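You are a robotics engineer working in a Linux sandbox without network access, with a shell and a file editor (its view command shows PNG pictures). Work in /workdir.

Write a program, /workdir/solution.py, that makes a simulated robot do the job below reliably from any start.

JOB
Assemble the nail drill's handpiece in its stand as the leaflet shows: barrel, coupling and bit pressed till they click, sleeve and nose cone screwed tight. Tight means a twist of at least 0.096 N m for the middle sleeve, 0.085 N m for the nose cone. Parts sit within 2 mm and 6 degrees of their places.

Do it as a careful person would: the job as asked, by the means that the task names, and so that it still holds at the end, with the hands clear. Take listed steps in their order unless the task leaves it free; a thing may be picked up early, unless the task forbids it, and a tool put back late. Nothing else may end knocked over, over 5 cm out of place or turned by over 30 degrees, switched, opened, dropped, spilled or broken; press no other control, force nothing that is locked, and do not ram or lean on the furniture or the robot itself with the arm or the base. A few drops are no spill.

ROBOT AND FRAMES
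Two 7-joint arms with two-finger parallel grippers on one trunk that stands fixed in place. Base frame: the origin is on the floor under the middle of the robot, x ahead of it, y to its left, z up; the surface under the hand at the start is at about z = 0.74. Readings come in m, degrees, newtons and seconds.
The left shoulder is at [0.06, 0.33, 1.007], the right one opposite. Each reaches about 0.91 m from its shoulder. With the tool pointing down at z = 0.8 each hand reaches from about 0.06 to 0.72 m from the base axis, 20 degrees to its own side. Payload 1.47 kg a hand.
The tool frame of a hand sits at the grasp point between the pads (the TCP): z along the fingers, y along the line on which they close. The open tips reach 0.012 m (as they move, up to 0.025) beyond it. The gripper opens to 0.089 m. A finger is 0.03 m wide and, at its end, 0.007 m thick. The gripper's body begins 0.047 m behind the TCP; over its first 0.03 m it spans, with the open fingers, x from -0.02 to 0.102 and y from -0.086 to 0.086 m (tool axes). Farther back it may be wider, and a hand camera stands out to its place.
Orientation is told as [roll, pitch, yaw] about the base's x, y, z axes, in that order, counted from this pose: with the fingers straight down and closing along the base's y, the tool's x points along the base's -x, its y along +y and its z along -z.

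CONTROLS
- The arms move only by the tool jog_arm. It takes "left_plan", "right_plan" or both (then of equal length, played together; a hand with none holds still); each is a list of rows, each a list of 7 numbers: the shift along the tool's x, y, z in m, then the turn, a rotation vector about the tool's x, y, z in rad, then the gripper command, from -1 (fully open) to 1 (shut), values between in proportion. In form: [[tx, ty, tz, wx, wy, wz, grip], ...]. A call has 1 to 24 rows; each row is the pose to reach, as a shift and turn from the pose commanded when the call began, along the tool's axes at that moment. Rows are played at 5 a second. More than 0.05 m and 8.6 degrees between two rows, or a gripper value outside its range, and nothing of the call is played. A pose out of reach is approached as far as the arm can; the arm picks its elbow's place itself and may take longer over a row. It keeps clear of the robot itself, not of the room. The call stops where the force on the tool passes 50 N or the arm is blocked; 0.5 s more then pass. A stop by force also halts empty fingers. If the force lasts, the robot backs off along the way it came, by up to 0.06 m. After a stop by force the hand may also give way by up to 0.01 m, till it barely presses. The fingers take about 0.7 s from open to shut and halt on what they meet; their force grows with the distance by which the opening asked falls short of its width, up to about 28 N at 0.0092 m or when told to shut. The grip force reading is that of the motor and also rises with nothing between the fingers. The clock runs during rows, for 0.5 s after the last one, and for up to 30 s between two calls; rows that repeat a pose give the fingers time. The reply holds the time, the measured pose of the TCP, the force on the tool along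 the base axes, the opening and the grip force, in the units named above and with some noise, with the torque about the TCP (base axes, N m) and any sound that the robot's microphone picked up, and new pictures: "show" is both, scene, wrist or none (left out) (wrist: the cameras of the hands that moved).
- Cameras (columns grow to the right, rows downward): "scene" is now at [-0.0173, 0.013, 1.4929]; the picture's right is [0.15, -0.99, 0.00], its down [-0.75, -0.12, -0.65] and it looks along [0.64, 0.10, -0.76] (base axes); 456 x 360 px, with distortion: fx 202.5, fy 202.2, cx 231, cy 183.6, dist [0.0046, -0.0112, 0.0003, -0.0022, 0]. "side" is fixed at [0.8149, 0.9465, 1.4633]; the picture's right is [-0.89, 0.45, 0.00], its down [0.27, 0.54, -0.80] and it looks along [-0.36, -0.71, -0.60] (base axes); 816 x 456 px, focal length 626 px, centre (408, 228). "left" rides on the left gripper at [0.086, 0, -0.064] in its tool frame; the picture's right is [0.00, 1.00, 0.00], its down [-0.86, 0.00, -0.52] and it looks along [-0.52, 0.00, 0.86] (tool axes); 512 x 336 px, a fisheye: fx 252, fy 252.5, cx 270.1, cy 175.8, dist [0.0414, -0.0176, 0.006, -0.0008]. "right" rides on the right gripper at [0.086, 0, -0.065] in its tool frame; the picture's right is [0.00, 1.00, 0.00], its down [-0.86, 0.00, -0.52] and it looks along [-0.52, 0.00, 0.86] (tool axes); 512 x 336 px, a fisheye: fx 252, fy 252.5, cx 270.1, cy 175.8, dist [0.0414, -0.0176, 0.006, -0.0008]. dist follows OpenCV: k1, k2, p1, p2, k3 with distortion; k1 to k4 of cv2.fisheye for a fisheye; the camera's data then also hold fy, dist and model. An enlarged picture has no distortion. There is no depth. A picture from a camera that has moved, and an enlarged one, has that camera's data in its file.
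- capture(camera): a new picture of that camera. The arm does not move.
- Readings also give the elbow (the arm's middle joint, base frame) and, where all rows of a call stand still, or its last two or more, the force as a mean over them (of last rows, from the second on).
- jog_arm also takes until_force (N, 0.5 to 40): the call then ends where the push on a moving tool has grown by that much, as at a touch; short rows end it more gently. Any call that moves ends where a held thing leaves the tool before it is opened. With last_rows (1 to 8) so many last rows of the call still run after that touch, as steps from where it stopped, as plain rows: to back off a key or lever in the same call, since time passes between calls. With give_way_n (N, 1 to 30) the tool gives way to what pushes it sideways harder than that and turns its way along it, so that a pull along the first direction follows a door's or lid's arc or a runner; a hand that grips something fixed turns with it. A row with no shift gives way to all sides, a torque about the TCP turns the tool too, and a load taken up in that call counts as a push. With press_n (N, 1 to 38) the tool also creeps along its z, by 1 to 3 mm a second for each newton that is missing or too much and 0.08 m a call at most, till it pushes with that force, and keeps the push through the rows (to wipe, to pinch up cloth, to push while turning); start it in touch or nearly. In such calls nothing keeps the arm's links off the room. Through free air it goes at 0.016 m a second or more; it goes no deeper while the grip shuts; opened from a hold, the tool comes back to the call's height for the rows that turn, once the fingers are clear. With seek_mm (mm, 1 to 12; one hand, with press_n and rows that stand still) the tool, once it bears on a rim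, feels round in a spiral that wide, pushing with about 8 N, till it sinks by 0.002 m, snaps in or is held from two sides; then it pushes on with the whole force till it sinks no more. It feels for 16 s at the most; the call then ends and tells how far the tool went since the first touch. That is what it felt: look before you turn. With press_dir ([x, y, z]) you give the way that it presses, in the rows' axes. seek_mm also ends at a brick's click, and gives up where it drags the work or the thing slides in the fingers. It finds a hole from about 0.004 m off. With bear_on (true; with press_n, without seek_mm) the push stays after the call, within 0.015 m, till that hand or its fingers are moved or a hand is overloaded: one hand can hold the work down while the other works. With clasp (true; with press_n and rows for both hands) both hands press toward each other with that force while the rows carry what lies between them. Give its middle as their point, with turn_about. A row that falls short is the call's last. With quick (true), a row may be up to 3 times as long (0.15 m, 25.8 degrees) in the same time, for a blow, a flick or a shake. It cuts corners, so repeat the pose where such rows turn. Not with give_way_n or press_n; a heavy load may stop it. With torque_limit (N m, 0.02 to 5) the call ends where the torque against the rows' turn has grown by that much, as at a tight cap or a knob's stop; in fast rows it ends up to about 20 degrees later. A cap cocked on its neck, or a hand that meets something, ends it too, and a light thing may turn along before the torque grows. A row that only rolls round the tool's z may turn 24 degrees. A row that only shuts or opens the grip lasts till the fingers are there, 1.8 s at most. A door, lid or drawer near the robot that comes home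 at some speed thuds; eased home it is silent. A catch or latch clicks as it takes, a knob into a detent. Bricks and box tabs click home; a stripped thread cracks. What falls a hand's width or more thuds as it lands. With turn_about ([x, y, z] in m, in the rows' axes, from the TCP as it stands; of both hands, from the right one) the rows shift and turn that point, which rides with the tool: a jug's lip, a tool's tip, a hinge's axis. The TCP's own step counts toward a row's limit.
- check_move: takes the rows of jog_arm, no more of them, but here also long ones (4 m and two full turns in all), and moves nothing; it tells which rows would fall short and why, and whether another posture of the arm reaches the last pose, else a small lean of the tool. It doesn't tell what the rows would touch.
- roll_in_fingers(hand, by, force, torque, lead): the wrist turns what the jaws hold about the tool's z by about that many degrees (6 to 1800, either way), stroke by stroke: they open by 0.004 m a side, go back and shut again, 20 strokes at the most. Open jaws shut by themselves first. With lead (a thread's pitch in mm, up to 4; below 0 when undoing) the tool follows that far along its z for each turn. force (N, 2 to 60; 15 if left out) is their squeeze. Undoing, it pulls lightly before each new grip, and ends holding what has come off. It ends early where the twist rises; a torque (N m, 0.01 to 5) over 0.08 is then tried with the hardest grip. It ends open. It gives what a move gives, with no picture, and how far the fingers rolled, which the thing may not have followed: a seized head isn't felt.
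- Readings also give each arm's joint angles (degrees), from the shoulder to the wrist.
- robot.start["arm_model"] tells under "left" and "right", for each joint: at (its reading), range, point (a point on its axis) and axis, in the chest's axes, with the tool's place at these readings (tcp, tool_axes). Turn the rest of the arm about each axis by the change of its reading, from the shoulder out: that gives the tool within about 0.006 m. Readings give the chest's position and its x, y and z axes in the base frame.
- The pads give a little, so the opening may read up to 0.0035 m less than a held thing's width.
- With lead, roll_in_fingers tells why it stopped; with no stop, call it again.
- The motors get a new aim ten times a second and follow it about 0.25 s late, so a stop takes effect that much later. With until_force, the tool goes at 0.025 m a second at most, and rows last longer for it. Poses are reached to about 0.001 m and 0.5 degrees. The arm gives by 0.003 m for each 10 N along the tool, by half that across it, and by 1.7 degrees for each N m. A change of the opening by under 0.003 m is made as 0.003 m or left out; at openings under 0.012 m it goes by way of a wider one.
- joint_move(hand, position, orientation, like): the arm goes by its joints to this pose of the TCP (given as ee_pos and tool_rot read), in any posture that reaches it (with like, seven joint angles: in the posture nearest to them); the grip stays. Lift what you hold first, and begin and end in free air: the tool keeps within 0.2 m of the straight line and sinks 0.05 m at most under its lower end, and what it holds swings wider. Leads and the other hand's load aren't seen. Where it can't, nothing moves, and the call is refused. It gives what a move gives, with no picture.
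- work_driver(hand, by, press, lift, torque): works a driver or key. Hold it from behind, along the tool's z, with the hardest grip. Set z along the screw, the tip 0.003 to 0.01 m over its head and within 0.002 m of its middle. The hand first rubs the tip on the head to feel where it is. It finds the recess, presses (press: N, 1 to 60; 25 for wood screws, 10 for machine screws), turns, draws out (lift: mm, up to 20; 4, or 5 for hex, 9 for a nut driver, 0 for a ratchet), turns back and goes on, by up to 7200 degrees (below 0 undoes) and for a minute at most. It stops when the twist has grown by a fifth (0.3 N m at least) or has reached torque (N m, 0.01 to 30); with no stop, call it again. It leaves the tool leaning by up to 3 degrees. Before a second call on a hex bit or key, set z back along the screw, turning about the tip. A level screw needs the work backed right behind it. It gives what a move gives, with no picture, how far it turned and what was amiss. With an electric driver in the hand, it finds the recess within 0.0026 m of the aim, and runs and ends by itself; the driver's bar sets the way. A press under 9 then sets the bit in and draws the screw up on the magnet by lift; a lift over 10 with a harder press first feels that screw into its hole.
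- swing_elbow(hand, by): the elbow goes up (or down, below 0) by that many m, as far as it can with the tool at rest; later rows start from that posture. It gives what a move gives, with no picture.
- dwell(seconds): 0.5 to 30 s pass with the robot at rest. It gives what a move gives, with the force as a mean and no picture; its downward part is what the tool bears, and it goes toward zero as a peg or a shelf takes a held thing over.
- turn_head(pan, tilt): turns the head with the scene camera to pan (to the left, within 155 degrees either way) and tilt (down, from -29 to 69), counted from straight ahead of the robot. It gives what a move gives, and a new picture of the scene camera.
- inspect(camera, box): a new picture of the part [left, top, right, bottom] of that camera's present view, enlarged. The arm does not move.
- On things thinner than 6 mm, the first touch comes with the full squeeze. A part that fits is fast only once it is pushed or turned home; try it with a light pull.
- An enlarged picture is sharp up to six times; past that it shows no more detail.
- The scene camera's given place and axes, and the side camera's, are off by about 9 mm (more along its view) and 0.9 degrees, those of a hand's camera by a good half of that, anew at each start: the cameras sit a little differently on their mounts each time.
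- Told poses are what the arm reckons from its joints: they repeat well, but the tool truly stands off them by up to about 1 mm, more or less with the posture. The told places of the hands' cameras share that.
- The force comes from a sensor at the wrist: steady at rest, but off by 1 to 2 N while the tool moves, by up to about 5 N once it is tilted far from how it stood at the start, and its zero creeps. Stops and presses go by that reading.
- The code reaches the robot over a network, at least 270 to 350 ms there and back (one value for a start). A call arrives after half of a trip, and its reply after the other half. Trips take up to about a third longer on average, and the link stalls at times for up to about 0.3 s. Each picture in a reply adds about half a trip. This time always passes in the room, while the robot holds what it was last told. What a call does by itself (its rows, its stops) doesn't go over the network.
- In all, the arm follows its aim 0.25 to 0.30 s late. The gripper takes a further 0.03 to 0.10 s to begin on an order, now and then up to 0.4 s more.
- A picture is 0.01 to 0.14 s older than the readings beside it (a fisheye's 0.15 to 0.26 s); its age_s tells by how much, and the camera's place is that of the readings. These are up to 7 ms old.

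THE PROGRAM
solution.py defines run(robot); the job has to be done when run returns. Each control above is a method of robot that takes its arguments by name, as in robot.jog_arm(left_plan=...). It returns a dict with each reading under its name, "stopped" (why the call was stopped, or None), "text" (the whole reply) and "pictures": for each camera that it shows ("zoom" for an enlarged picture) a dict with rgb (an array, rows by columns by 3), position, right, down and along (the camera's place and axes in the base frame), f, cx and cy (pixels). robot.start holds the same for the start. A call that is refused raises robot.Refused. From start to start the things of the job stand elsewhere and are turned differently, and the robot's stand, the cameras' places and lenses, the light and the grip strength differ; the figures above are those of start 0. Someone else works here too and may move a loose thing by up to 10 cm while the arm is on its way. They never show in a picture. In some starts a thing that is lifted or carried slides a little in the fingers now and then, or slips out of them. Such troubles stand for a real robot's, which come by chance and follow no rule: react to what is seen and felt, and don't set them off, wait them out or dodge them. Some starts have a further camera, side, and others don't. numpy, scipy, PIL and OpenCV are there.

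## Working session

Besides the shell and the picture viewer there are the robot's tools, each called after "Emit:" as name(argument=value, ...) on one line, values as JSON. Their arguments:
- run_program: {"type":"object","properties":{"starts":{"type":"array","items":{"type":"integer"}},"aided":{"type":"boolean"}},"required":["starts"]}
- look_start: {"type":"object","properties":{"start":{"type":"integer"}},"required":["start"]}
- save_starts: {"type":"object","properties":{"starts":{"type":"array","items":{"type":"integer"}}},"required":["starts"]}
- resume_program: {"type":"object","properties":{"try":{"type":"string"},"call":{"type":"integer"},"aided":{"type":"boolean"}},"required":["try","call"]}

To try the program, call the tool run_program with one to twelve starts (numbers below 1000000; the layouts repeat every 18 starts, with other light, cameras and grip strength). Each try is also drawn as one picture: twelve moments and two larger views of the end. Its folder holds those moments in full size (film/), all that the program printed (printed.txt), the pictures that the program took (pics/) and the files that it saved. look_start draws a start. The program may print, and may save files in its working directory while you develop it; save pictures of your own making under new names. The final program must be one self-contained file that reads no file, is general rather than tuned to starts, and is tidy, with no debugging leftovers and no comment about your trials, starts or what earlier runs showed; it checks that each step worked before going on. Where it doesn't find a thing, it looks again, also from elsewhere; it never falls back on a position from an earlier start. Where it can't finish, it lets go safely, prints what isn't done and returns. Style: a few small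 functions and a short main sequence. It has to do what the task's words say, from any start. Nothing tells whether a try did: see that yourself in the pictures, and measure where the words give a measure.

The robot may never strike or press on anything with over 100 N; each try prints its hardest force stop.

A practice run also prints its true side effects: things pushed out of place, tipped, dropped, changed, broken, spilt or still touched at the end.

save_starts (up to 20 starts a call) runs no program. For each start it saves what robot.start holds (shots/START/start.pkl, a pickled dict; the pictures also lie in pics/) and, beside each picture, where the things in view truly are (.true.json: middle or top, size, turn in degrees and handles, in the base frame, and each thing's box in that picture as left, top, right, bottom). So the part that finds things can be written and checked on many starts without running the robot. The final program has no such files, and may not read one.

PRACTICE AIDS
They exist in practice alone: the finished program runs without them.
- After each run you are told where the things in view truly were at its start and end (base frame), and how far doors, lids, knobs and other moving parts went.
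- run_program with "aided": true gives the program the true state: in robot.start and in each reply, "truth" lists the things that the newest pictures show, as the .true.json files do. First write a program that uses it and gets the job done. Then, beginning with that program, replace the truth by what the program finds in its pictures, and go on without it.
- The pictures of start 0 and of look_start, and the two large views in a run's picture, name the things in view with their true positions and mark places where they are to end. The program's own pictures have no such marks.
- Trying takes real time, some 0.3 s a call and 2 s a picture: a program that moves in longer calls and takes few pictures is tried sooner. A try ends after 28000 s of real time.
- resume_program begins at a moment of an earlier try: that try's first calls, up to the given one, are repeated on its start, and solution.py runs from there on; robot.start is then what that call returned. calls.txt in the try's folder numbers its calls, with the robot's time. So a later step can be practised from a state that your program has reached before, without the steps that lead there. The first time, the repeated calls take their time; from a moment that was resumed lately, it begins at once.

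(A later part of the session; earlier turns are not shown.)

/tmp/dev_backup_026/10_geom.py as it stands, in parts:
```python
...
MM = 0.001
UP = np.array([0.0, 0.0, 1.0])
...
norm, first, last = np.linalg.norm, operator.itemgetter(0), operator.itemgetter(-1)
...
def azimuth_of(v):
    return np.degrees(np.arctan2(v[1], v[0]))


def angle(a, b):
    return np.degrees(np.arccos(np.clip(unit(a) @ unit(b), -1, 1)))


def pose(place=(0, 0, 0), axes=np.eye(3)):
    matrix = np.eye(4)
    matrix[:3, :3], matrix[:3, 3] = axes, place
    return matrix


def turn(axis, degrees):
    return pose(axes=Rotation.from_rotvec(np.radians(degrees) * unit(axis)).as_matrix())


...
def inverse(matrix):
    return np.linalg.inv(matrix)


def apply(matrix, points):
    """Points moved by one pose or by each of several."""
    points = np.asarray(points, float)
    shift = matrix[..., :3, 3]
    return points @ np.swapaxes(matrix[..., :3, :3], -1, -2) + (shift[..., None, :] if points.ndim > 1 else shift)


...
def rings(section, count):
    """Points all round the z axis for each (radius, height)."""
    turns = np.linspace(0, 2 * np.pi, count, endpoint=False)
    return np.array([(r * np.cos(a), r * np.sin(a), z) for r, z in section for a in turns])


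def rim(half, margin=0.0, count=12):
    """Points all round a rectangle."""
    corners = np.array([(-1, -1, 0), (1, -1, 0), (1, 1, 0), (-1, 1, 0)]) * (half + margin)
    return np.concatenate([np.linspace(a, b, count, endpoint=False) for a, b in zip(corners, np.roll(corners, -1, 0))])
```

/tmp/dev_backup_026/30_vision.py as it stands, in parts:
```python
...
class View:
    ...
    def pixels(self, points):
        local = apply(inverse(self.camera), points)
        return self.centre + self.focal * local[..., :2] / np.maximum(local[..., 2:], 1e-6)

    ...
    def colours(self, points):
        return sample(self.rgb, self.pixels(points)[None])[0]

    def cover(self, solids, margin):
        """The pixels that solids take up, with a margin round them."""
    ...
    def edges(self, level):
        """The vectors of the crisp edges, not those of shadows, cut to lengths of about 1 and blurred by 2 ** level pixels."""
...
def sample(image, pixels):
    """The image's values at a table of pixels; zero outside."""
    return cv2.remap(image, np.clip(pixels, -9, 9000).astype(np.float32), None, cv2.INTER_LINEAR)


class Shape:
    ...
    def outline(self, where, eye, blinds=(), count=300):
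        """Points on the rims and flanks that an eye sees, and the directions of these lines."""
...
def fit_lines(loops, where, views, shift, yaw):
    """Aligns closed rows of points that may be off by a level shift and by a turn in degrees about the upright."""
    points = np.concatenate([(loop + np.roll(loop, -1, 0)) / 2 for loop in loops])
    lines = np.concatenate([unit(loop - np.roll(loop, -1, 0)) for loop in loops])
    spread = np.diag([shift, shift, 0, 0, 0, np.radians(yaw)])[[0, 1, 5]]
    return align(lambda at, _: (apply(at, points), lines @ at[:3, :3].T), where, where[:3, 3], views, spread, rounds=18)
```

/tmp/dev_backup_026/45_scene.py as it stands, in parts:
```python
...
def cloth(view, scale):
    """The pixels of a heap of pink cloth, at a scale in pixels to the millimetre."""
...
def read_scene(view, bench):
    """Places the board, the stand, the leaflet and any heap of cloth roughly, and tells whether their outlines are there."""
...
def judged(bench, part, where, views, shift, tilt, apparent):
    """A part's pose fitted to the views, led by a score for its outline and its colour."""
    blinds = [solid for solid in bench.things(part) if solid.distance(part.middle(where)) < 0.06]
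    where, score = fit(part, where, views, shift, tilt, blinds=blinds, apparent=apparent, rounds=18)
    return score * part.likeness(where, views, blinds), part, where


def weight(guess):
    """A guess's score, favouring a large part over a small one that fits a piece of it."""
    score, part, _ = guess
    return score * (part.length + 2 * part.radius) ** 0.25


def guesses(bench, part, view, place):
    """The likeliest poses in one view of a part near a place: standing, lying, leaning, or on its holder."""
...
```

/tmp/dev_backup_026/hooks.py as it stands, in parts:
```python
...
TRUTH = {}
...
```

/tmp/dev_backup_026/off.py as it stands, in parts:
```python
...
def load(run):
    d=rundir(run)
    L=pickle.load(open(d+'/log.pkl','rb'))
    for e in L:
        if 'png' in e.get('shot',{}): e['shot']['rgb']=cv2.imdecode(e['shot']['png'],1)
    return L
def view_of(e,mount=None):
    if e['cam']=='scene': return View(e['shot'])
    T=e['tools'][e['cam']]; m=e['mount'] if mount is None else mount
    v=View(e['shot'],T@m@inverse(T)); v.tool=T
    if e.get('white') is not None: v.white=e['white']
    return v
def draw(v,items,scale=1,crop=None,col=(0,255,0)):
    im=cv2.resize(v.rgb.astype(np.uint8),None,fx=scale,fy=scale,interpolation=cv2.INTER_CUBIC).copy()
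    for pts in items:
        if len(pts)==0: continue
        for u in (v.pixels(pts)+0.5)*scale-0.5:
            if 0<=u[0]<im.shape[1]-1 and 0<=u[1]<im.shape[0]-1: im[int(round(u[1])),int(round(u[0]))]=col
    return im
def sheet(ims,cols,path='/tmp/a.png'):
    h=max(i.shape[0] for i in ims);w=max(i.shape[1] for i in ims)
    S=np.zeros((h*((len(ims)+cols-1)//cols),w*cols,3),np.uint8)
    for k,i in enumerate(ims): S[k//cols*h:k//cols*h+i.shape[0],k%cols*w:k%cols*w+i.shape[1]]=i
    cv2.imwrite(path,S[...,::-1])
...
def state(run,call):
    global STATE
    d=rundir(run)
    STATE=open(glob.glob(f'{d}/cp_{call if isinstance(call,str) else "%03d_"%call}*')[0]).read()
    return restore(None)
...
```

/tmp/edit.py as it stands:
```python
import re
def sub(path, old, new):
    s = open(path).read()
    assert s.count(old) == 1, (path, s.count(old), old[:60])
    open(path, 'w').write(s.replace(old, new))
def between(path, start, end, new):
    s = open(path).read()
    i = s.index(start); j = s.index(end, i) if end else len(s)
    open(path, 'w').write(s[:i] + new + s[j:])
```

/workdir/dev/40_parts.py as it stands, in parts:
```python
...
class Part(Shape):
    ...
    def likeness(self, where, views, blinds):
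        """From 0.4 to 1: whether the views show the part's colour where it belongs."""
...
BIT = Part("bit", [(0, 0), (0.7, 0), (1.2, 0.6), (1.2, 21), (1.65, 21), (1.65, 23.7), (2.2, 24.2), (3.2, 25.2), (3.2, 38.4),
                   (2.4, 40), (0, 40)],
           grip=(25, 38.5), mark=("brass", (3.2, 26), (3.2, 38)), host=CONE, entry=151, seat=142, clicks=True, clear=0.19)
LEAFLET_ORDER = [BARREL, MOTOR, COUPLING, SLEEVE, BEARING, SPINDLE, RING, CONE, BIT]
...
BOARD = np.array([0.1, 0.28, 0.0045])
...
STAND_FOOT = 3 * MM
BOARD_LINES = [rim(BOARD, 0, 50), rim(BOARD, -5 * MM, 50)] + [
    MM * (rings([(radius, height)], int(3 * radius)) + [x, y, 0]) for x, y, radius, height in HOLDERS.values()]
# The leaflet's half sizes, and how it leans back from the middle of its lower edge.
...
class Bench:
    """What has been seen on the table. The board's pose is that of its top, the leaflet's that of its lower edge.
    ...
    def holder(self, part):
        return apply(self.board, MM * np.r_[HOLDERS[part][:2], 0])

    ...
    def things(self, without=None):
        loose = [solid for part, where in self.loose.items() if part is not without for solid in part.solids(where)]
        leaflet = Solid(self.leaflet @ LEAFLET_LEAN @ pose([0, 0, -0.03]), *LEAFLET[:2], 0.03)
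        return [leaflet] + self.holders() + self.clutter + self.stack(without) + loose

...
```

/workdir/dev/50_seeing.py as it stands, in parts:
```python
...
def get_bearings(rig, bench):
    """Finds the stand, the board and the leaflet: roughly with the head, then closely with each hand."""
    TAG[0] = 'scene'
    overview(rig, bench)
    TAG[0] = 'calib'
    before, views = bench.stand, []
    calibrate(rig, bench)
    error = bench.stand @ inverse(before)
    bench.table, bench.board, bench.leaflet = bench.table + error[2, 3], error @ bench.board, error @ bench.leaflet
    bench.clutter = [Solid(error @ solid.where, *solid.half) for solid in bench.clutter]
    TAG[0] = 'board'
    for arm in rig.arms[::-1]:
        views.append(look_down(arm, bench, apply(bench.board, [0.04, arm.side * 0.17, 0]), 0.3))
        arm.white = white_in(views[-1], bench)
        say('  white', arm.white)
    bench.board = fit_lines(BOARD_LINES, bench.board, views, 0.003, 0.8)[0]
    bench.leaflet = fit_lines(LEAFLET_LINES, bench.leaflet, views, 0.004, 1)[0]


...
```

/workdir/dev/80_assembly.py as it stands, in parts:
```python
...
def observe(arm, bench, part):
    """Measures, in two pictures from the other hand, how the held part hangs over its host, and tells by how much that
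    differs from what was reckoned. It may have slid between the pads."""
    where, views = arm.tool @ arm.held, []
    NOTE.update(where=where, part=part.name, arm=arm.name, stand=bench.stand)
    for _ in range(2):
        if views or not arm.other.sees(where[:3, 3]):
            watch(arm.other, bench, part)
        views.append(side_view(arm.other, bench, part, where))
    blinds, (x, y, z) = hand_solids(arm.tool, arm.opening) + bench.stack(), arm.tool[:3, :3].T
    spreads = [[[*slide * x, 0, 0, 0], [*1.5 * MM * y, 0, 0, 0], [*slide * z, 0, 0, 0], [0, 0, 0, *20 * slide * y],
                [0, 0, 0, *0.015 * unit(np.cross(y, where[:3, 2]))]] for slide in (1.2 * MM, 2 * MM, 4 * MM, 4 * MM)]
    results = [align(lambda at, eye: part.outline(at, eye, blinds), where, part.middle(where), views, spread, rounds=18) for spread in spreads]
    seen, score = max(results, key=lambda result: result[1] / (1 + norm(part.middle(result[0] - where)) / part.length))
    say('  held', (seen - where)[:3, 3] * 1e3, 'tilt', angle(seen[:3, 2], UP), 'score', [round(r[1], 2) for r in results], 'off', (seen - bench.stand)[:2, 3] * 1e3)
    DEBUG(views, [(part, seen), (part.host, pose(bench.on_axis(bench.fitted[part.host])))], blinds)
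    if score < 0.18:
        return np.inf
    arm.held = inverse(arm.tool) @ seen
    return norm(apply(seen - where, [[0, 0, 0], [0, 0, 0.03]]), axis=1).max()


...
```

```bash
cd /workdir; grep -h "found bit" runs/02[2-6]_start*/out.txt | awk '{print $5,$7,$9,$11}' | sort | tr '\n' ';'; echo; cat > /tmp/bit.py <<'EOF'
exec(open('/workdir/dev/off.py').read())
ims=[]
for run in sys.argv[1:]:
    L=load(run); rig,bench,_=state(run,'*searched')
    h=bench.holder(BIT); print(run,h, BIT in bench.loose)
    byname={p.name:p for p in LEAFLET_ORDER}
    for k,e in enumerate(L):
        if e['tag']=='examine' and norm(e['note']['place'][:2]-h[:2])<0.025:
            bench.loose={byname[n]:w for n,w in e['note']['loose'].items()}
            views=[]
            for x in (e,L[k+1]) if L[k+1]['tag']=='second' else (e,):
                v=view_of(x); known=[s for s in bench.things()[1:] if s not in bench.clutter and max(s.half)>5*MM]
                v.ignored=v.cover(known,MM)|(cloth(v,MM*v.focal/0.2)>0); views.append(v)
            found=[g for p in LEAFLET_ORDER for g in guesses(bench,p,views[0],e['note']['place'])]
            best={}
            for g in sorted(found,key=weight): best[g[1].name]=(round(g[0],2),round(weight(g),3))
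            print(' ',e['n'],e['note']['place'].round(3),best)
            s,p,w=judged(bench,BIT,pose(h),views,0.001,3,0.001); print('   on holder',s,(w[:3,3]-h)*1e3,angle(w[:3,2],UP),BIT.likeness(w,views,[]))
            for v in views:
                im=draw(v,[BIT.outline(w,v.eye,bench.things(BIT))[0]]); im[v.ignored]//=2; ims.append(im)
sheet(ims[:8],4)
EOF
rm -f /tmp/a.png; python3 /tmp/bit.py 26.42 26.44
```

```text
0.08 0.15 0.06 491.2;0.12 0.00 0.13 203.2;0.15 0.27 0.10 490.7;0.16 0.09 0.12 197.6;0.17 0.12 0.08 479.8;0.17 0.13 0.17 479.5;0.18 0.10 0.15 483.0;0.19 0.14 0.14 441.2;0.22 0.13 0.21 480.2;0.25 0.09 0.08 2.9;0.26 0.00 0.11 1.6;0.29 0.00 0.11 1.8;0.31 0.00 0.11 0.9;0.35 0.09 0.07 1.3;0.36 0.08 0.07 2.1;0.38 0.07 0.11 0.9;0.40 0.08 0.08 0.5;0.40 0.26 0.09 1.3;0.41 0.07 0.07 0.8;0.41 0.08 0.07 0.8;0.41 0.09 0.10 0.5;0.42 0.07 0.08 0.6;0.42 0.08 0.07 0.8;0.42 0.08 0.10 2.2;0.44 0.08 0.09 1.4;0.45 0.08 0.17 1.7;0.45 0.09 0.10 1.3;0.46 0.07 0.09 1.2;0.46 0.09 0.08 0.8;0.46 0.32 0.06 1.1;0.47 0.09 0.10 0.1;0.47 0.34 0.14 1.1;0.48 0.08 0.10 1.4;0.48 0.09 0.09 0.2;0.48 0.10 0.11 1.4;0.48 0.10 0.11 1.6;0.49 0.26 0.12 0.5;0.51 0.10 0.17 0.7;0.52 0.06 0.12 1.9;0.53 0.09 0.13 0.8;0.54 0.09 0.14 1.7;0.60 0.10 0.15 1.4;
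26.42 [ 0.5546 -0.0966  0.7487] False
  139 [ 0.555 -0.097  0.764] {'motor': (np.float64(0.11), np.float64(0.058)), 'spindle': (np.float64(0.12), np.float64(0.06)), 'barrel': (np.float64(0.05), np.float64(0.029)), 'bit': (0.27, np.float64(0.124)), 'middle sleeve': (np.float64(0.1), np.float64(0.053)), 'lock ring': (np.float64(0.12), np.float64(0.053)), 'coupling': (np.float64(0.21), np.float64(0.089)), 'nose cone': (0.12, np.float64(0.057)), 'bearing': (0.31, np.float64(0.121))}
   on holder 0.32915473237177995 [ 2.0717 -2.0938  1.5091] 5.703213859620255 1.0
26.44 [ 0.6064 -0.1471  0.7495] False
  115 [ 0.606 -0.147  0.764] {'spindle': (np.float64(0.16), np.float64(0.08)), 'motor': (np.float64(0.11), np.float64(0.062)), 'lock ring': (np.float64(0.09), np.float64(0.042)), 'barrel': (np.float64(0.06), np.float64(0.03)), 'middle sleeve': (np.float64(0.11), np.float64(0.061)), 'bit': (0.21, np.float64(0.098)), 'bearing': (0.31, np.float64(0.121)), 'coupling': (np.float64(0.17), np.float64(0.072)), 'nose cone': (0.12, np.float64(0.058))}
   on holder 0.13123070690240046 [ 1.95   -0.6213  1.1553] 3.578297358152214 0.9714285714285714
```

View /tmp/a.png

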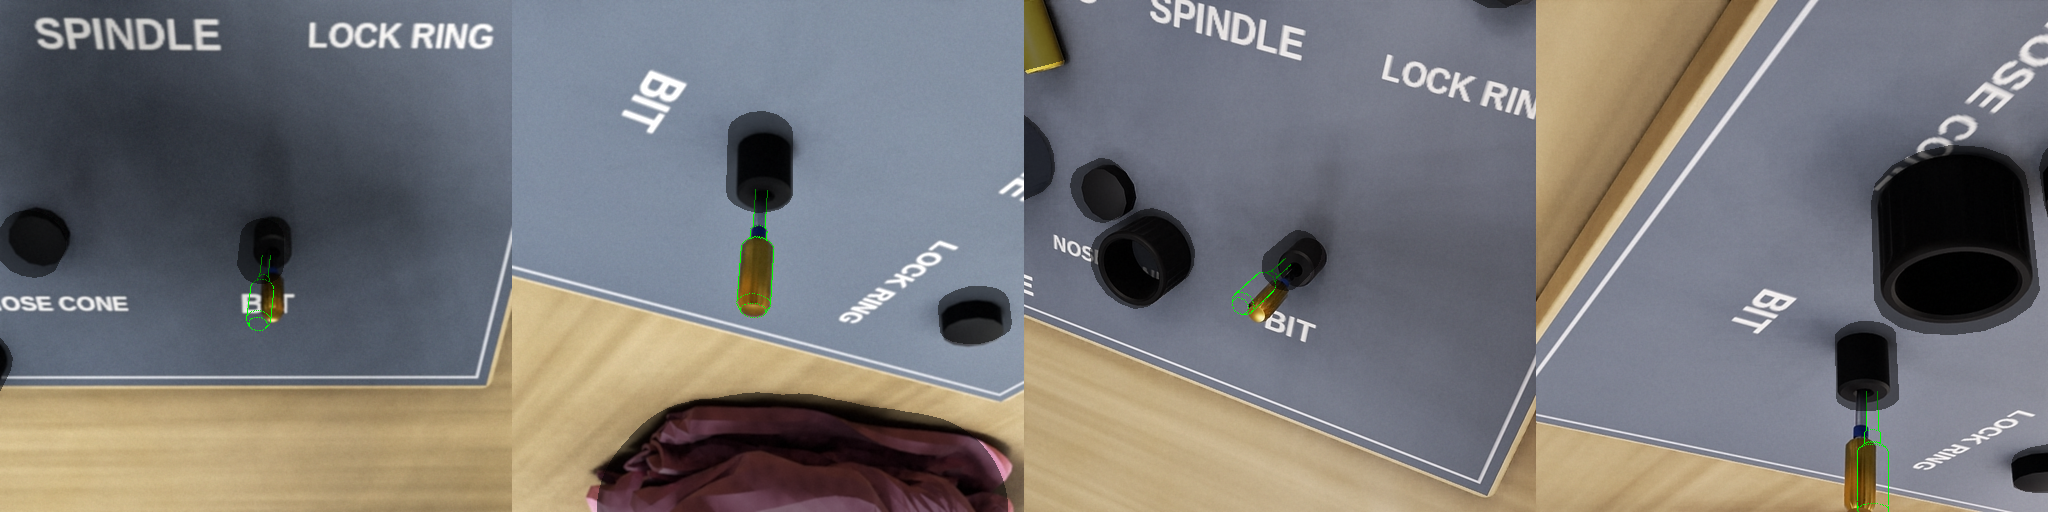

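```bash
cd /workdir; cat > /tmp/board.py <<'EOF'
exec(open('/workdir/dev/off.py').read())
import os
for d in sorted(glob.glob('/workdir/runs/02[246]_start*')):
    run='%d.%s'%(int(d.split('/')[-1][:3]),d.split('start')[-1])
    try: rig,bench,_=state(run,'*searched')
    except Exception as e: continue
    t=TRUTH['handpiece lesson board']; s=TRUTH['handpiece stand']
    print(run,'board err',((bench.board[:2,3]-t['centre'][:2])*1e3).round(1),'z %.1f'%(bench.board[2,3]*1e3),'yaw err %.1f'%(azimuth_of(bench.board[:3,0])-(t['yaw']+90)),'stand',((bench.stand[:2,3]-s['centre'][:2])*1e3).round(1))
EOF
python3 /tmp/board.py
```

```text
22.10 board err [-0.7 -3.2] z 748.6 yaw err 0.0 stand [ 0.9 -0.3]
22.2 board err [0.8 1. ] z 748.9 yaw err 0.1 stand [-0.1  0.7]
22.4 board err [0.1 0.2] z 749.5 yaw err -0.1 stand [ 0. -0.]
22.5 board err [ 0.8 -1.7] z 749.1 yaw err 0.1 stand [-0.1  0.4]
22.6 board err [0.6 1.3] z 749.3 yaw err 0.2 stand [-1.1  0.8]
22.7 board err [-1.5  0.4] z 749.1 yaw err -0.2 stand [ 0.2 -0.1]
22.8 board err [0.1 1.1] z 751.2 yaw err -0.1 stand [-0.8  0.7]
22.9 board err [ 0.2 -0. ] z 748.9 yaw err -0.5 stand [0.  0.1]
24.1 board err [ 0.1 -0.2] z 748.8 yaw err -0.1 stand [-0.1 -0.3]
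24.11 board err [-0.9  1.4] z 749.6 yaw err 0.2 stand [-1.   1.3]
24.12 board err [-1.5  2.4] z 749.9 yaw err 0.4 stand [-0.3  0.2]
24.13 board err [ 0.  -0.5] z 749.2 yaw err 0.1 stand [-0.2  0.3]
24.14 board err [-0.7 -0.9] z 748.9 yaw err -0.3 stand [ 0.7 -0.3]
24.15 board err [-0.9  3.2] z 750.3 yaw err 0.3 stand [-0.9  0.2]
24.16 board err [-0.   0.5] z 748.9 yaw err -0.0 stand [ 0.  -0.3]
24.17 board err [ 0.7 -0.2] z 747.3 yaw err -0.1 stand [ 1.2 -0.5]
24.3 board err [ 0.1 -0.4] z 749.0 yaw err -0.0 stand [-0.1 -0.2]
24.4 board err [0.4 0.1] z 749.3 yaw err -0.2 stand [0.2 0. ]
24.5 board err [ 0.3 -0.6] z 749.3 yaw err 0.0 stand [-0.3  0.2]
24.9 board err [-0.7  0.1] z 749.5 yaw err -0.4 stand [ 0.1 -0.3]
26.30 board err [-1.6  2.5] z 748.6 yaw err 0.2 stand [-0.5  0.3]
26.32 board err [-0.1 -0.6] z 748.6 yaw err -0.0 stand [ 0.  -0.1]
26.35 board err [-1.9  3.2] z 749.3 yaw err -0.1 stand [-0.3  0.4]
26.36 board err [-0.4  1.1] z 749.1 yaw err 0.1 stand [-0.2  1.1]
26.37 board err [-0.7  0.1] z 748.7 yaw err -0.3 stand [-0.2  0.4]
26.38 board err [ 0.1 -1. ] z 749.6 yaw err 0.2 stand [0.1 0.2]
26.41 board err [-0.5 -0.2] z 749.2 yaw err 0.2 stand [-0.6  0.4]
26.42 board err [-2.5  3.5] z 748.7 yaw err 0.0 stand [0.  0.5]
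26.43 board err [0.5 0.9] z 749.2 yaw err -0.1 stand [-0.1  0.1]
26.44 board err [-1.2  3. ] z 749.5 yaw err 0.2 stand [-0.8 -0.1]
26.45 board err [-1.6  2.8] z 748.9 yaw err -0.4 stand [-0.7 -0.1]
26.46 board err [0. 0.] z 749.2 yaw err 0.3 stand [0.6 0.2]
```

```bash
cd /workdir; cat > /tmp/board2.py <<'EOF'
exec(open('/workdir/dev/off.py').read())
ims=[]
for run in sys.argv[1:]:
    rig,bench,_=state(run,'*searched'); L=load(run)
    t=TRUTH['handpiece lesson board']; true=pose([*t['centre'][:2],bench.board[2,3]])@turn(UP,t['yaw']+90)
    views=[view_of(e) for e in L if e['tag']=='board'][:2]
    def show(r): return '%s %.2f %.3f'%(((r[0]-true)[:2,3]*1e3).round(1),azimuth_of(r[0][:3,0])-t['yaw']-90,r[1])
    print(run,'fitted',show(fit_lines(BOARD_LINES,bench.board,views,0.0003,0.05)),'| from true',show(fit_lines(BOARD_LINES,true,views,0.0005,0.2)),'| again',[show(fit_lines(BOARD_LINES,bench.board,views,s,0.5)) for s in (0.002,0.003,0.005)])
    if not ims: ims+=[draw(v,[apply(b,l) for l in BOARD_LINES],2) for b in (bench.board,) for v in views]
sheet(ims,2)
EOF
rm -f /tmp/a.png; python3 /tmp/board2.py 26.42 26.35 26.44 26.45 26.30 22.10 24.15 22.5 26.41
```

```text
26.42 fitted [-2.5  3.5] 0.04 0.396 | from true [0.1 0.2] 0.02 0.363 | again ['[-2.5  3.5] 0.04 0.396', '[-2.5  3.5] 0.04 0.396', '[-2.5  3.5] 0.04 0.396']
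26.35 fitted [-1.9  3.2] -0.08 0.364 | from true [0.1 1.4] -0.08 0.401 | again ['[0.1 1.4] -0.08 0.402', '[0.1 1.4] -0.08 0.402', '[0.1 1.4] -0.08 0.402']
26.44 fitted [-1.2  3. ] 0.18 0.395 | from true [-0.7  1.4] -0.06 0.374 | again ['[-1.2  3. ] 0.18 0.395', '[-1.2  3. ] 0.18 0.395', '[-1.2  3. ] 0.18 0.395']
26.45 fitted [-1.7  2.8] -0.37 0.394 | from true [ 0.7 -0.6] -0.36 0.402 | again ['[-1.6  2.8] -0.37 0.394', '[0.7 2.8] -0.37 0.427', '[0.7 2.8] -0.37 0.427']
26.30 fitted [-1.6  2.5] 0.21 0.421 | from true [0.5 0.8] 0.21 0.374 | again ['[-1.6  2.5] 0.21 0.421', '[-1.6  2.5] 0.21 0.421', '[-1.6  2.5] 0.21 0.421']
22.10 fitted [-0.7 -3.2] 0.00 0.360 | from true [ 0.2 -0.7] 0.28 0.335 | again ['[ 1.5 -3.2] -0.03 0.399', '[ 1.5 -3.2] -0.03 0.399', '[1.5 1.8] -0.01 0.401']
24.15 fitted [-0.9  3.2] 0.28 0.381 | from true [-0.8 -0.2] 0.33 0.284 | again ['[-0.9  3.2] 0.28 0.381', '[-0.9  3.2] 0.28 0.381', '[-0.9  3.2] 0.28 0.381']
22.5 fitted [ 0.8 -1.7] 0.09 0.452 | from true [0.8 0.2] 0.07 0.413 | again ['[ 0.8 -1.7] 0.09 0.452', '[ 0.8 -1.7] 0.09 0.452', '[ 0.8 -1.7] 0.09 0.452']
26.41 fitted [-0.5 -0.2] 0.24 0.342 | from true [-0.5 -0.2] 0.24 0.342 | again ['[-0.4 -2.1] 0.25 0.369', '[-0.4  2.9] 0.22 0.386', '[-0.4  2.9] 0.22 0.386']
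```

View /tmp/a.png

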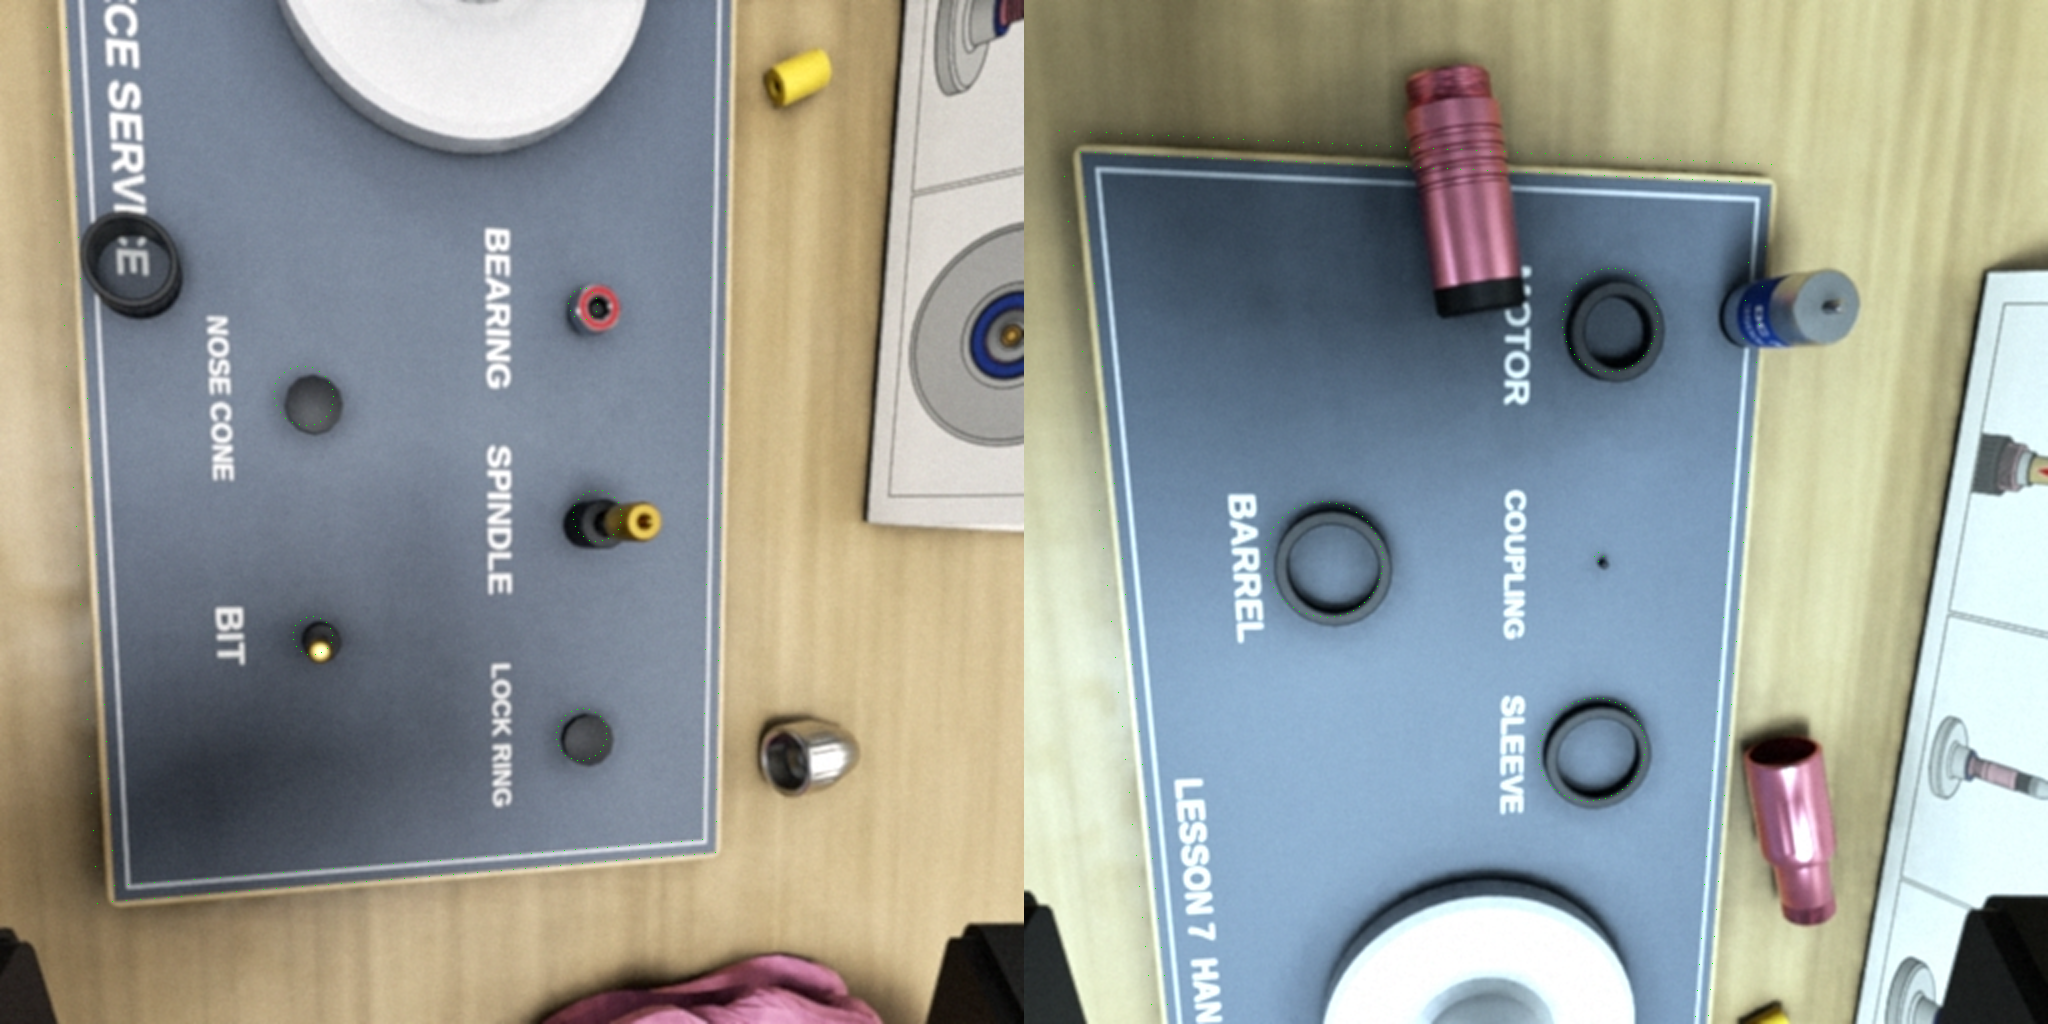

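```bash
cd /workdir; cat > /tmp/board3.py <<'EOF'
exec(open('/workdir/dev/off.py').read())
ms=np.arange(-10,3,0.5); tot=np.zeros((4,len(ms))); lum=np.zeros((4,len(ms)));n=np.zeros(4)
for run in '22.4 22.9 24.1 24.3 24.4 24.9 24.16 26.32 26.37 26.43 26.46 26.41'.split():
    rig,bench,_=state(run,'*searched'); L=load(run)
    t=TRUTH['handpiece lesson board']; true=pose([*t['centre'][:2],0.749])@turn(UP,t['yaw']+90)
    true=fit_lines(BOARD_LINES[2:],true,[view_of(e) for e in L if e['tag']=='board'][:2],0.0005,0.2)[0]
    print(run,((true[:2,3]-t['centre'][:2])*1e3).round(1),round(azimuth_of(true[:3,0])-t['yaw']-90,2))
    for v in [view_of(e) for e in L if e['tag']=='board'][:2]:
        for s in range(4):
            for k,m in enumerate(ms):
                P=apply(true,rim(BOARD,m*MM,50)[s*50+5:s*50+45]); u=v.pixels(P); ok=((u>0)&(u<511)).all(1)
                if ok.sum()<5: break
                tot[s,k]+=np.median(norm(sample(v.edges(0),u[ok][None])[0],axis=1)); lum[s,k]+=np.median(v.colours(P[ok])[:,0])
            else: n[s]+=1
for k,m in enumerate(ms): print(m,(tot[:,k]/n).round(2),(lum[:,k]/n).round())
EOF
python3 /tmp/board3.py
```

```text
22.4 [0.5 0.3] -0.19
22.9 [ 0.3 -0.5] -0.73
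24.1 [ 0.3 -0.5] -0.14
24.3 [ 0.3 -0.4] 0.03
24.4 [ 0.5 -0. ] -0.16
24.9 [ 0.4 -0.2] -0.7
24.16 [-0.1  0.2] -0.05
26.32 [-0.4 -0.5] -0.07
26.37 [-0.5 -0.1] -0.27
26.43 [0.3 0.5] -0.07
26.46 [1.1 0.1] -0.05
26.41 [0.2 0.5] -0.13
-10.0 [0. 0. 0. 0.] [123. 108.  89. 108.]
-9.5 [0. 0. 0. 0.] [123. 108.  89. 107.]
-9.0 [0.05 0.   0.   0.01] [123. 108.  89. 108.]
-8.5 [0.1  0.03 0.03 0.02] [125. 108.  89. 108.]
-8.0 [0.28 0.23 0.13 0.1 ] [130. 108.  90. 109.]
-7.5 [0.51 0.53 0.24 0.35] [148. 119.  96. 114.]
-7.0 [0.43 0.52 0.51 0.55] [181. 151. 114. 134.]
-6.5 [0.32 0.27 0.53 0.43] [197. 181. 148. 166.]
-6.0 [0.47 0.38 0.25 0.3 ] [176. 171. 170. 182.]
-5.5 [0.48 0.51 0.4  0.47] [140. 139. 149. 154.]
-5.0 [0.18 0.32 0.57 0.42] [123. 120. 105. 120.]
-4.5 [0.04 0.14 0.2  0.18] [121. 112.  88. 107.]
-4.0 [0.02 0.05 0.02 0.03] [122. 110.  87. 106.]
-3.5 [0.09 0.06 0.02 0.03] [125. 109.  88. 108.]
-3.0 [0.3  0.27 0.11 0.14] [134. 115.  92. 113.]
-2.5 [0.55 0.52 0.2  0.37] [160. 138. 101. 128.]
-2.0 [0.47 0.43 0.48 0.46] [195. 171. 124. 159.]
-1.5 [0.25 0.22 0.44 0.27] [213. 194. 162. 189.]
-1.0 [0.29 0.25 0.15 0.2 ] [206. 197. 180. 201.]
-0.5 [0.36 0.44 0.21 0.41] [186. 180. 173. 187.]
0.0 [0.15 0.34 0.49 0.52] [169. 163. 148. 159.]
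0.5 [0.05 0.11 0.36 0.28] [164. 156. 123. 140.]
1.0 [0.   0.02 0.04 0.05] [162. 157. 118. 136.]
1.5 [0. 0. 0. 0.] [164. 158. 123. 138.]
2.0 [0. 0. 0. 0.] [166. 160. 128. 140.]
2.5 [0. 0. 0. 0.] [169. 163. 133. 143.]
```

```bash
cd /workdir; python3 - <<'EOF'
exec(open('/tmp/edit.py').read())
D='/workdir/dev/'
sub(D+'40_parts.py', """BOARD_LINES = [rim(BOARD, 0, 50), rim(BOARD, -5 * MM, 50)] + [
    MM * (rings([(radius, height)], int(3 * radius))""", """BOARD_LINES = [rim(BOARD, -inset * MM, 40) for inset in (0.2, 2.1, 5.4, 7.2)] + [
    MM * (rings([(radius, height)], int(4 * radius))""")
sub(D+'50_seeing.py', "    bench.board = fit_lines(BOARD_LINES, bench.board, views, 0.003, 0.8)[0]\n",
 "    for _ in range(2):\n        bench.board = max((fit_lines(BOARD_LINES, bench.board, views, shift * MM, shift / 4) for shift in (0.5, 2, 3, 5)), key=last)[0]\n")
EOF
cat > /tmp/board4.py <<'EOF'
exec(open('/workdir/dev/off.py').read())
OUT=[]
def say(*a): OUT.append(a)
for run in sys.argv[1:]:
    rig,bench,_=state(run,'*searched'); L=load(run)
    t=TRUTH['handpiece lesson board']
    b=Bench(); OUT.clear(); ok=read_scene(view_of(L[0]),b)
    error=bench.stand@inverse(b.stand); b.board=error@b.board; e0=(b.board[:2,3]-t['centre'][:2])*1e3
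    views=[view_of(e) for e in L if e['tag']=='board'][:2]
    for _ in range(2):
        b.board,s=max((fit_lines(BOARD_LINES,b.board,views,shift*MM,shift/4) for shift in (0.5,2,3,5)),key=last)
    print(run,'scene %.2f'%OUT[0][1],e0.round(1),'->',((b.board[:2,3]-t['centre'][:2])*1e3).round(1),'%.2f'%(azimuth_of(b.board[:3,0])-t['yaw']-90),'%.2f'%s)
EOF
python3 /tmp/board4.py 26.42 26.35 26.44 26.45 26.30 22.10 24.15 22.5 26.41 26.32 > /tmp/r1.txt 2>&1 &
python3 /tmp/board4.py 24.12 24.11 22.8 22.7 22.6 24.17 26.36 26.38 26.46 24.13 > /tmp/r2.txt 2>&1; wait; cat /tmp/r1.txt /tmp/r2.txt
```

```text
26.42 scene 0.35 [-8.7 -1.4] -> [0.1 0.5] 0.02 0.44
26.35 scene 0.39 [-4.  -0.6] -> [-2.7  1.1] 0.04 0.48
26.44 scene 0.33 [-3.8  3.3] -> [-0.6  1. ] -0.05 0.42
26.45 scene 0.40 [-3.5  0.4] -> [-1.6  0.8] -0.43 0.39
26.30 scene 0.37 [-3.8 -0.1] -> [-1.5  0.5] 0.16 0.43
22.10 scene 0.36 [-0.2 -2.4] -> [-0.6 -0.6] 0.05 0.41
24.15 scene 0.41 [-6.7  0.1] -> [-1.1  1.1] 0.22 0.41
22.5 scene 0.34 [-2.8  0.3] -> [0.6 0.7] 0.05 0.51
26.41 scene 0.38 [-6.6  0.3] -> [-0.4  0.6] 0.09 0.41
26.32 scene 0.39 [-6.8 -1.4] -> [-0.2 -0.1] -0.05 0.47
24.12 scene 0.41 [-4.3  0.7] -> [-0.4 -0.1] 0.05 0.48
24.11 scene 0.31 [-11.    1.1] -> [-0.9  1.1] 0.16 0.55
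22.8 scene 0.34 [-4.2  4.2] -> [-0.9  0.8] 0.14 0.48
22.7 scene 0.37 [-3.8 -0.4] -> [-0.6  0.1] 0.15 0.49
22.6 scene 0.36 [-4.  -3.5] -> [-0.3  0.3] -0.16 0.36
24.17 scene 0.37 [-2.  -0.8] -> [ 0.6 -0.4] -0.16 0.54
26.36 scene 0.34 [-4.2 -0.5] -> [-0.4  1.1] 0.09 0.55
26.38 scene 0.37 [-2.   0.9] -> [0.8 1.9] -0.10 0.42
26.46 scene 0.36 [-5.2 -0.2] -> [1.  0.4] -0.08 0.52
24.13 scene 0.28 [-6.4 -1.3] -> [-0.  -0.2] 0.10 0.47
```

```bash
cd /workdir; python3 - <<'EOF'
exec(open('/tmp/edit.py').read())
between('/tmp/board4.py', "    for _ in range(2):", None, """    def show(r): return '%s %.2f %.2f'%(((r[0][:2,3]-t['centre'][:2])*1e3).round(1),azimuth_of(r[0][:3,0])-t['yaw']-90,r[1])
    a=max((fit_lines(BOARD_LINES,b.board,views,shift*MM,shift/4) for shift in (2,3,5)),key=last)
    h=max((fit_lines(BOARD_LINES[4:],a[0],views,shift*MM,0.2) for shift in (1,2,3)),key=last)
    c=fit_lines(BOARD_LINES,h[0],views,0.5*MM,0.1)
    print(run,show(a),'|',show(h),'|',show(c))
""")
EOF
python3 /tmp/board4.py 26.42 26.35 26.44 26.45 26.30 22.10 24.15 22.5 26.41 26.32 > /tmp/r1.txt 2>&1 &
python3 /tmp/board4.py 24.12 24.11 22.8 22.7 22.6 24.17 26.36 26.38 26.46 24.13 > /tmp/r2.txt 2>&1; wait; cat /tmp/r1.txt /tmp/r2.txt
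```

```text
26.42 [0.  0.5] 0.02 0.44 | [0.1 0.3] -0.02 0.40 | [0.1 0.5] 0.02 0.44
26.35 [-2.7  1.1] 0.04 0.48 | [-1.4  1.1] -0.44 0.48 | [-1.2  1. ] -0.36 0.45
26.44 [-0.6  1. ] -0.05 0.42 | [-0.7  1. ] -0.14 0.33 | [-0.6  1. ] -0.05 0.42
26.45 [-1.6  0.8] -0.43 0.39 | [-0.4 -0.8] -0.62 0.34 | [-0.8  0.4] -0.68 0.35
26.30 [-1.5  0.5] 0.16 0.43 | [-0.8  0.4] -0.13 0.39 | [-0.6  0.2] -0.10 0.41
22.10 [-0.6 -0.6] 0.05 0.41 | [ 0.4 -1.2] 0.30 0.45 | [ 0.  -0.9] 0.26 0.41
24.15 [-1.1  1.1] 0.21 0.41 | [-0.4  1.2] -0.09 0.34 | [-0.4  1.1] 0.00 0.39
22.5 [0.6 0.7] 0.05 0.51 | [0.8 0.5] 0.00 0.44 | [0.6 0.7] 0.05 0.51
26.41 [-0.4  0.6] 0.09 0.41 | [0.2 0.5] -0.12 0.34 | [0.2 0.7] -0.12 0.40
26.32 [-0.2 -0.1] -0.05 0.47 | [-0.3 -0.6] -0.06 0.39 | [-0.2 -0.1] -0.05 0.47
24.12 [-0.4 -0.1] 0.05 0.48 | [-0.8  0.1] 0.00 0.40 | [-0.4 -0.1] 0.05 0.48
24.11 [-0.9  1.1] 0.16 0.55 | [-0.9  1. ] 0.21 0.42 | [-0.9  1.1] 0.16 0.55
22.8 [-0.9  0.8] 0.14 0.48 | [-0.6  0.1] 0.04 0.41 | [-0.9  0.8] 0.14 0.48
22.7 [-0.6  0.1] 0.15 0.49 | [-0.6 -0.3] 0.24 0.44 | [-0.5  0.1] 0.15 0.49
22.6 [-0.3  0.2] -0.16 0.36 | [-0.9  0.4] -0.19 0.39 | [-0.3  0.3] -0.16 0.36
24.17 [ 0.6 -0.4] -0.16 0.55 | [ 0.5 -0.2] -0.11 0.42 | [ 0.6 -0.4] -0.15 0.54
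26.36 [-0.5  1.1] 0.09 0.55 | [-0.4  0.9] 0.10 0.48 | [-0.4  1.1] 0.09 0.55
26.38 [0.8 1.9] -0.10 0.42 | [0.2 1.9] 0.01 0.31 | [0.8 1.9] -0.10 0.42
26.46 [1.  0.4] -0.09 0.52 | [1.  0.2] -0.07 0.42 | [1.  0.4] -0.08 0.52
24.13 [-0.  -0.2] 0.10 0.47 | [-0.2 -0.1] 0.14 0.34 | [-0.  -0.2] 0.10 0.47
```

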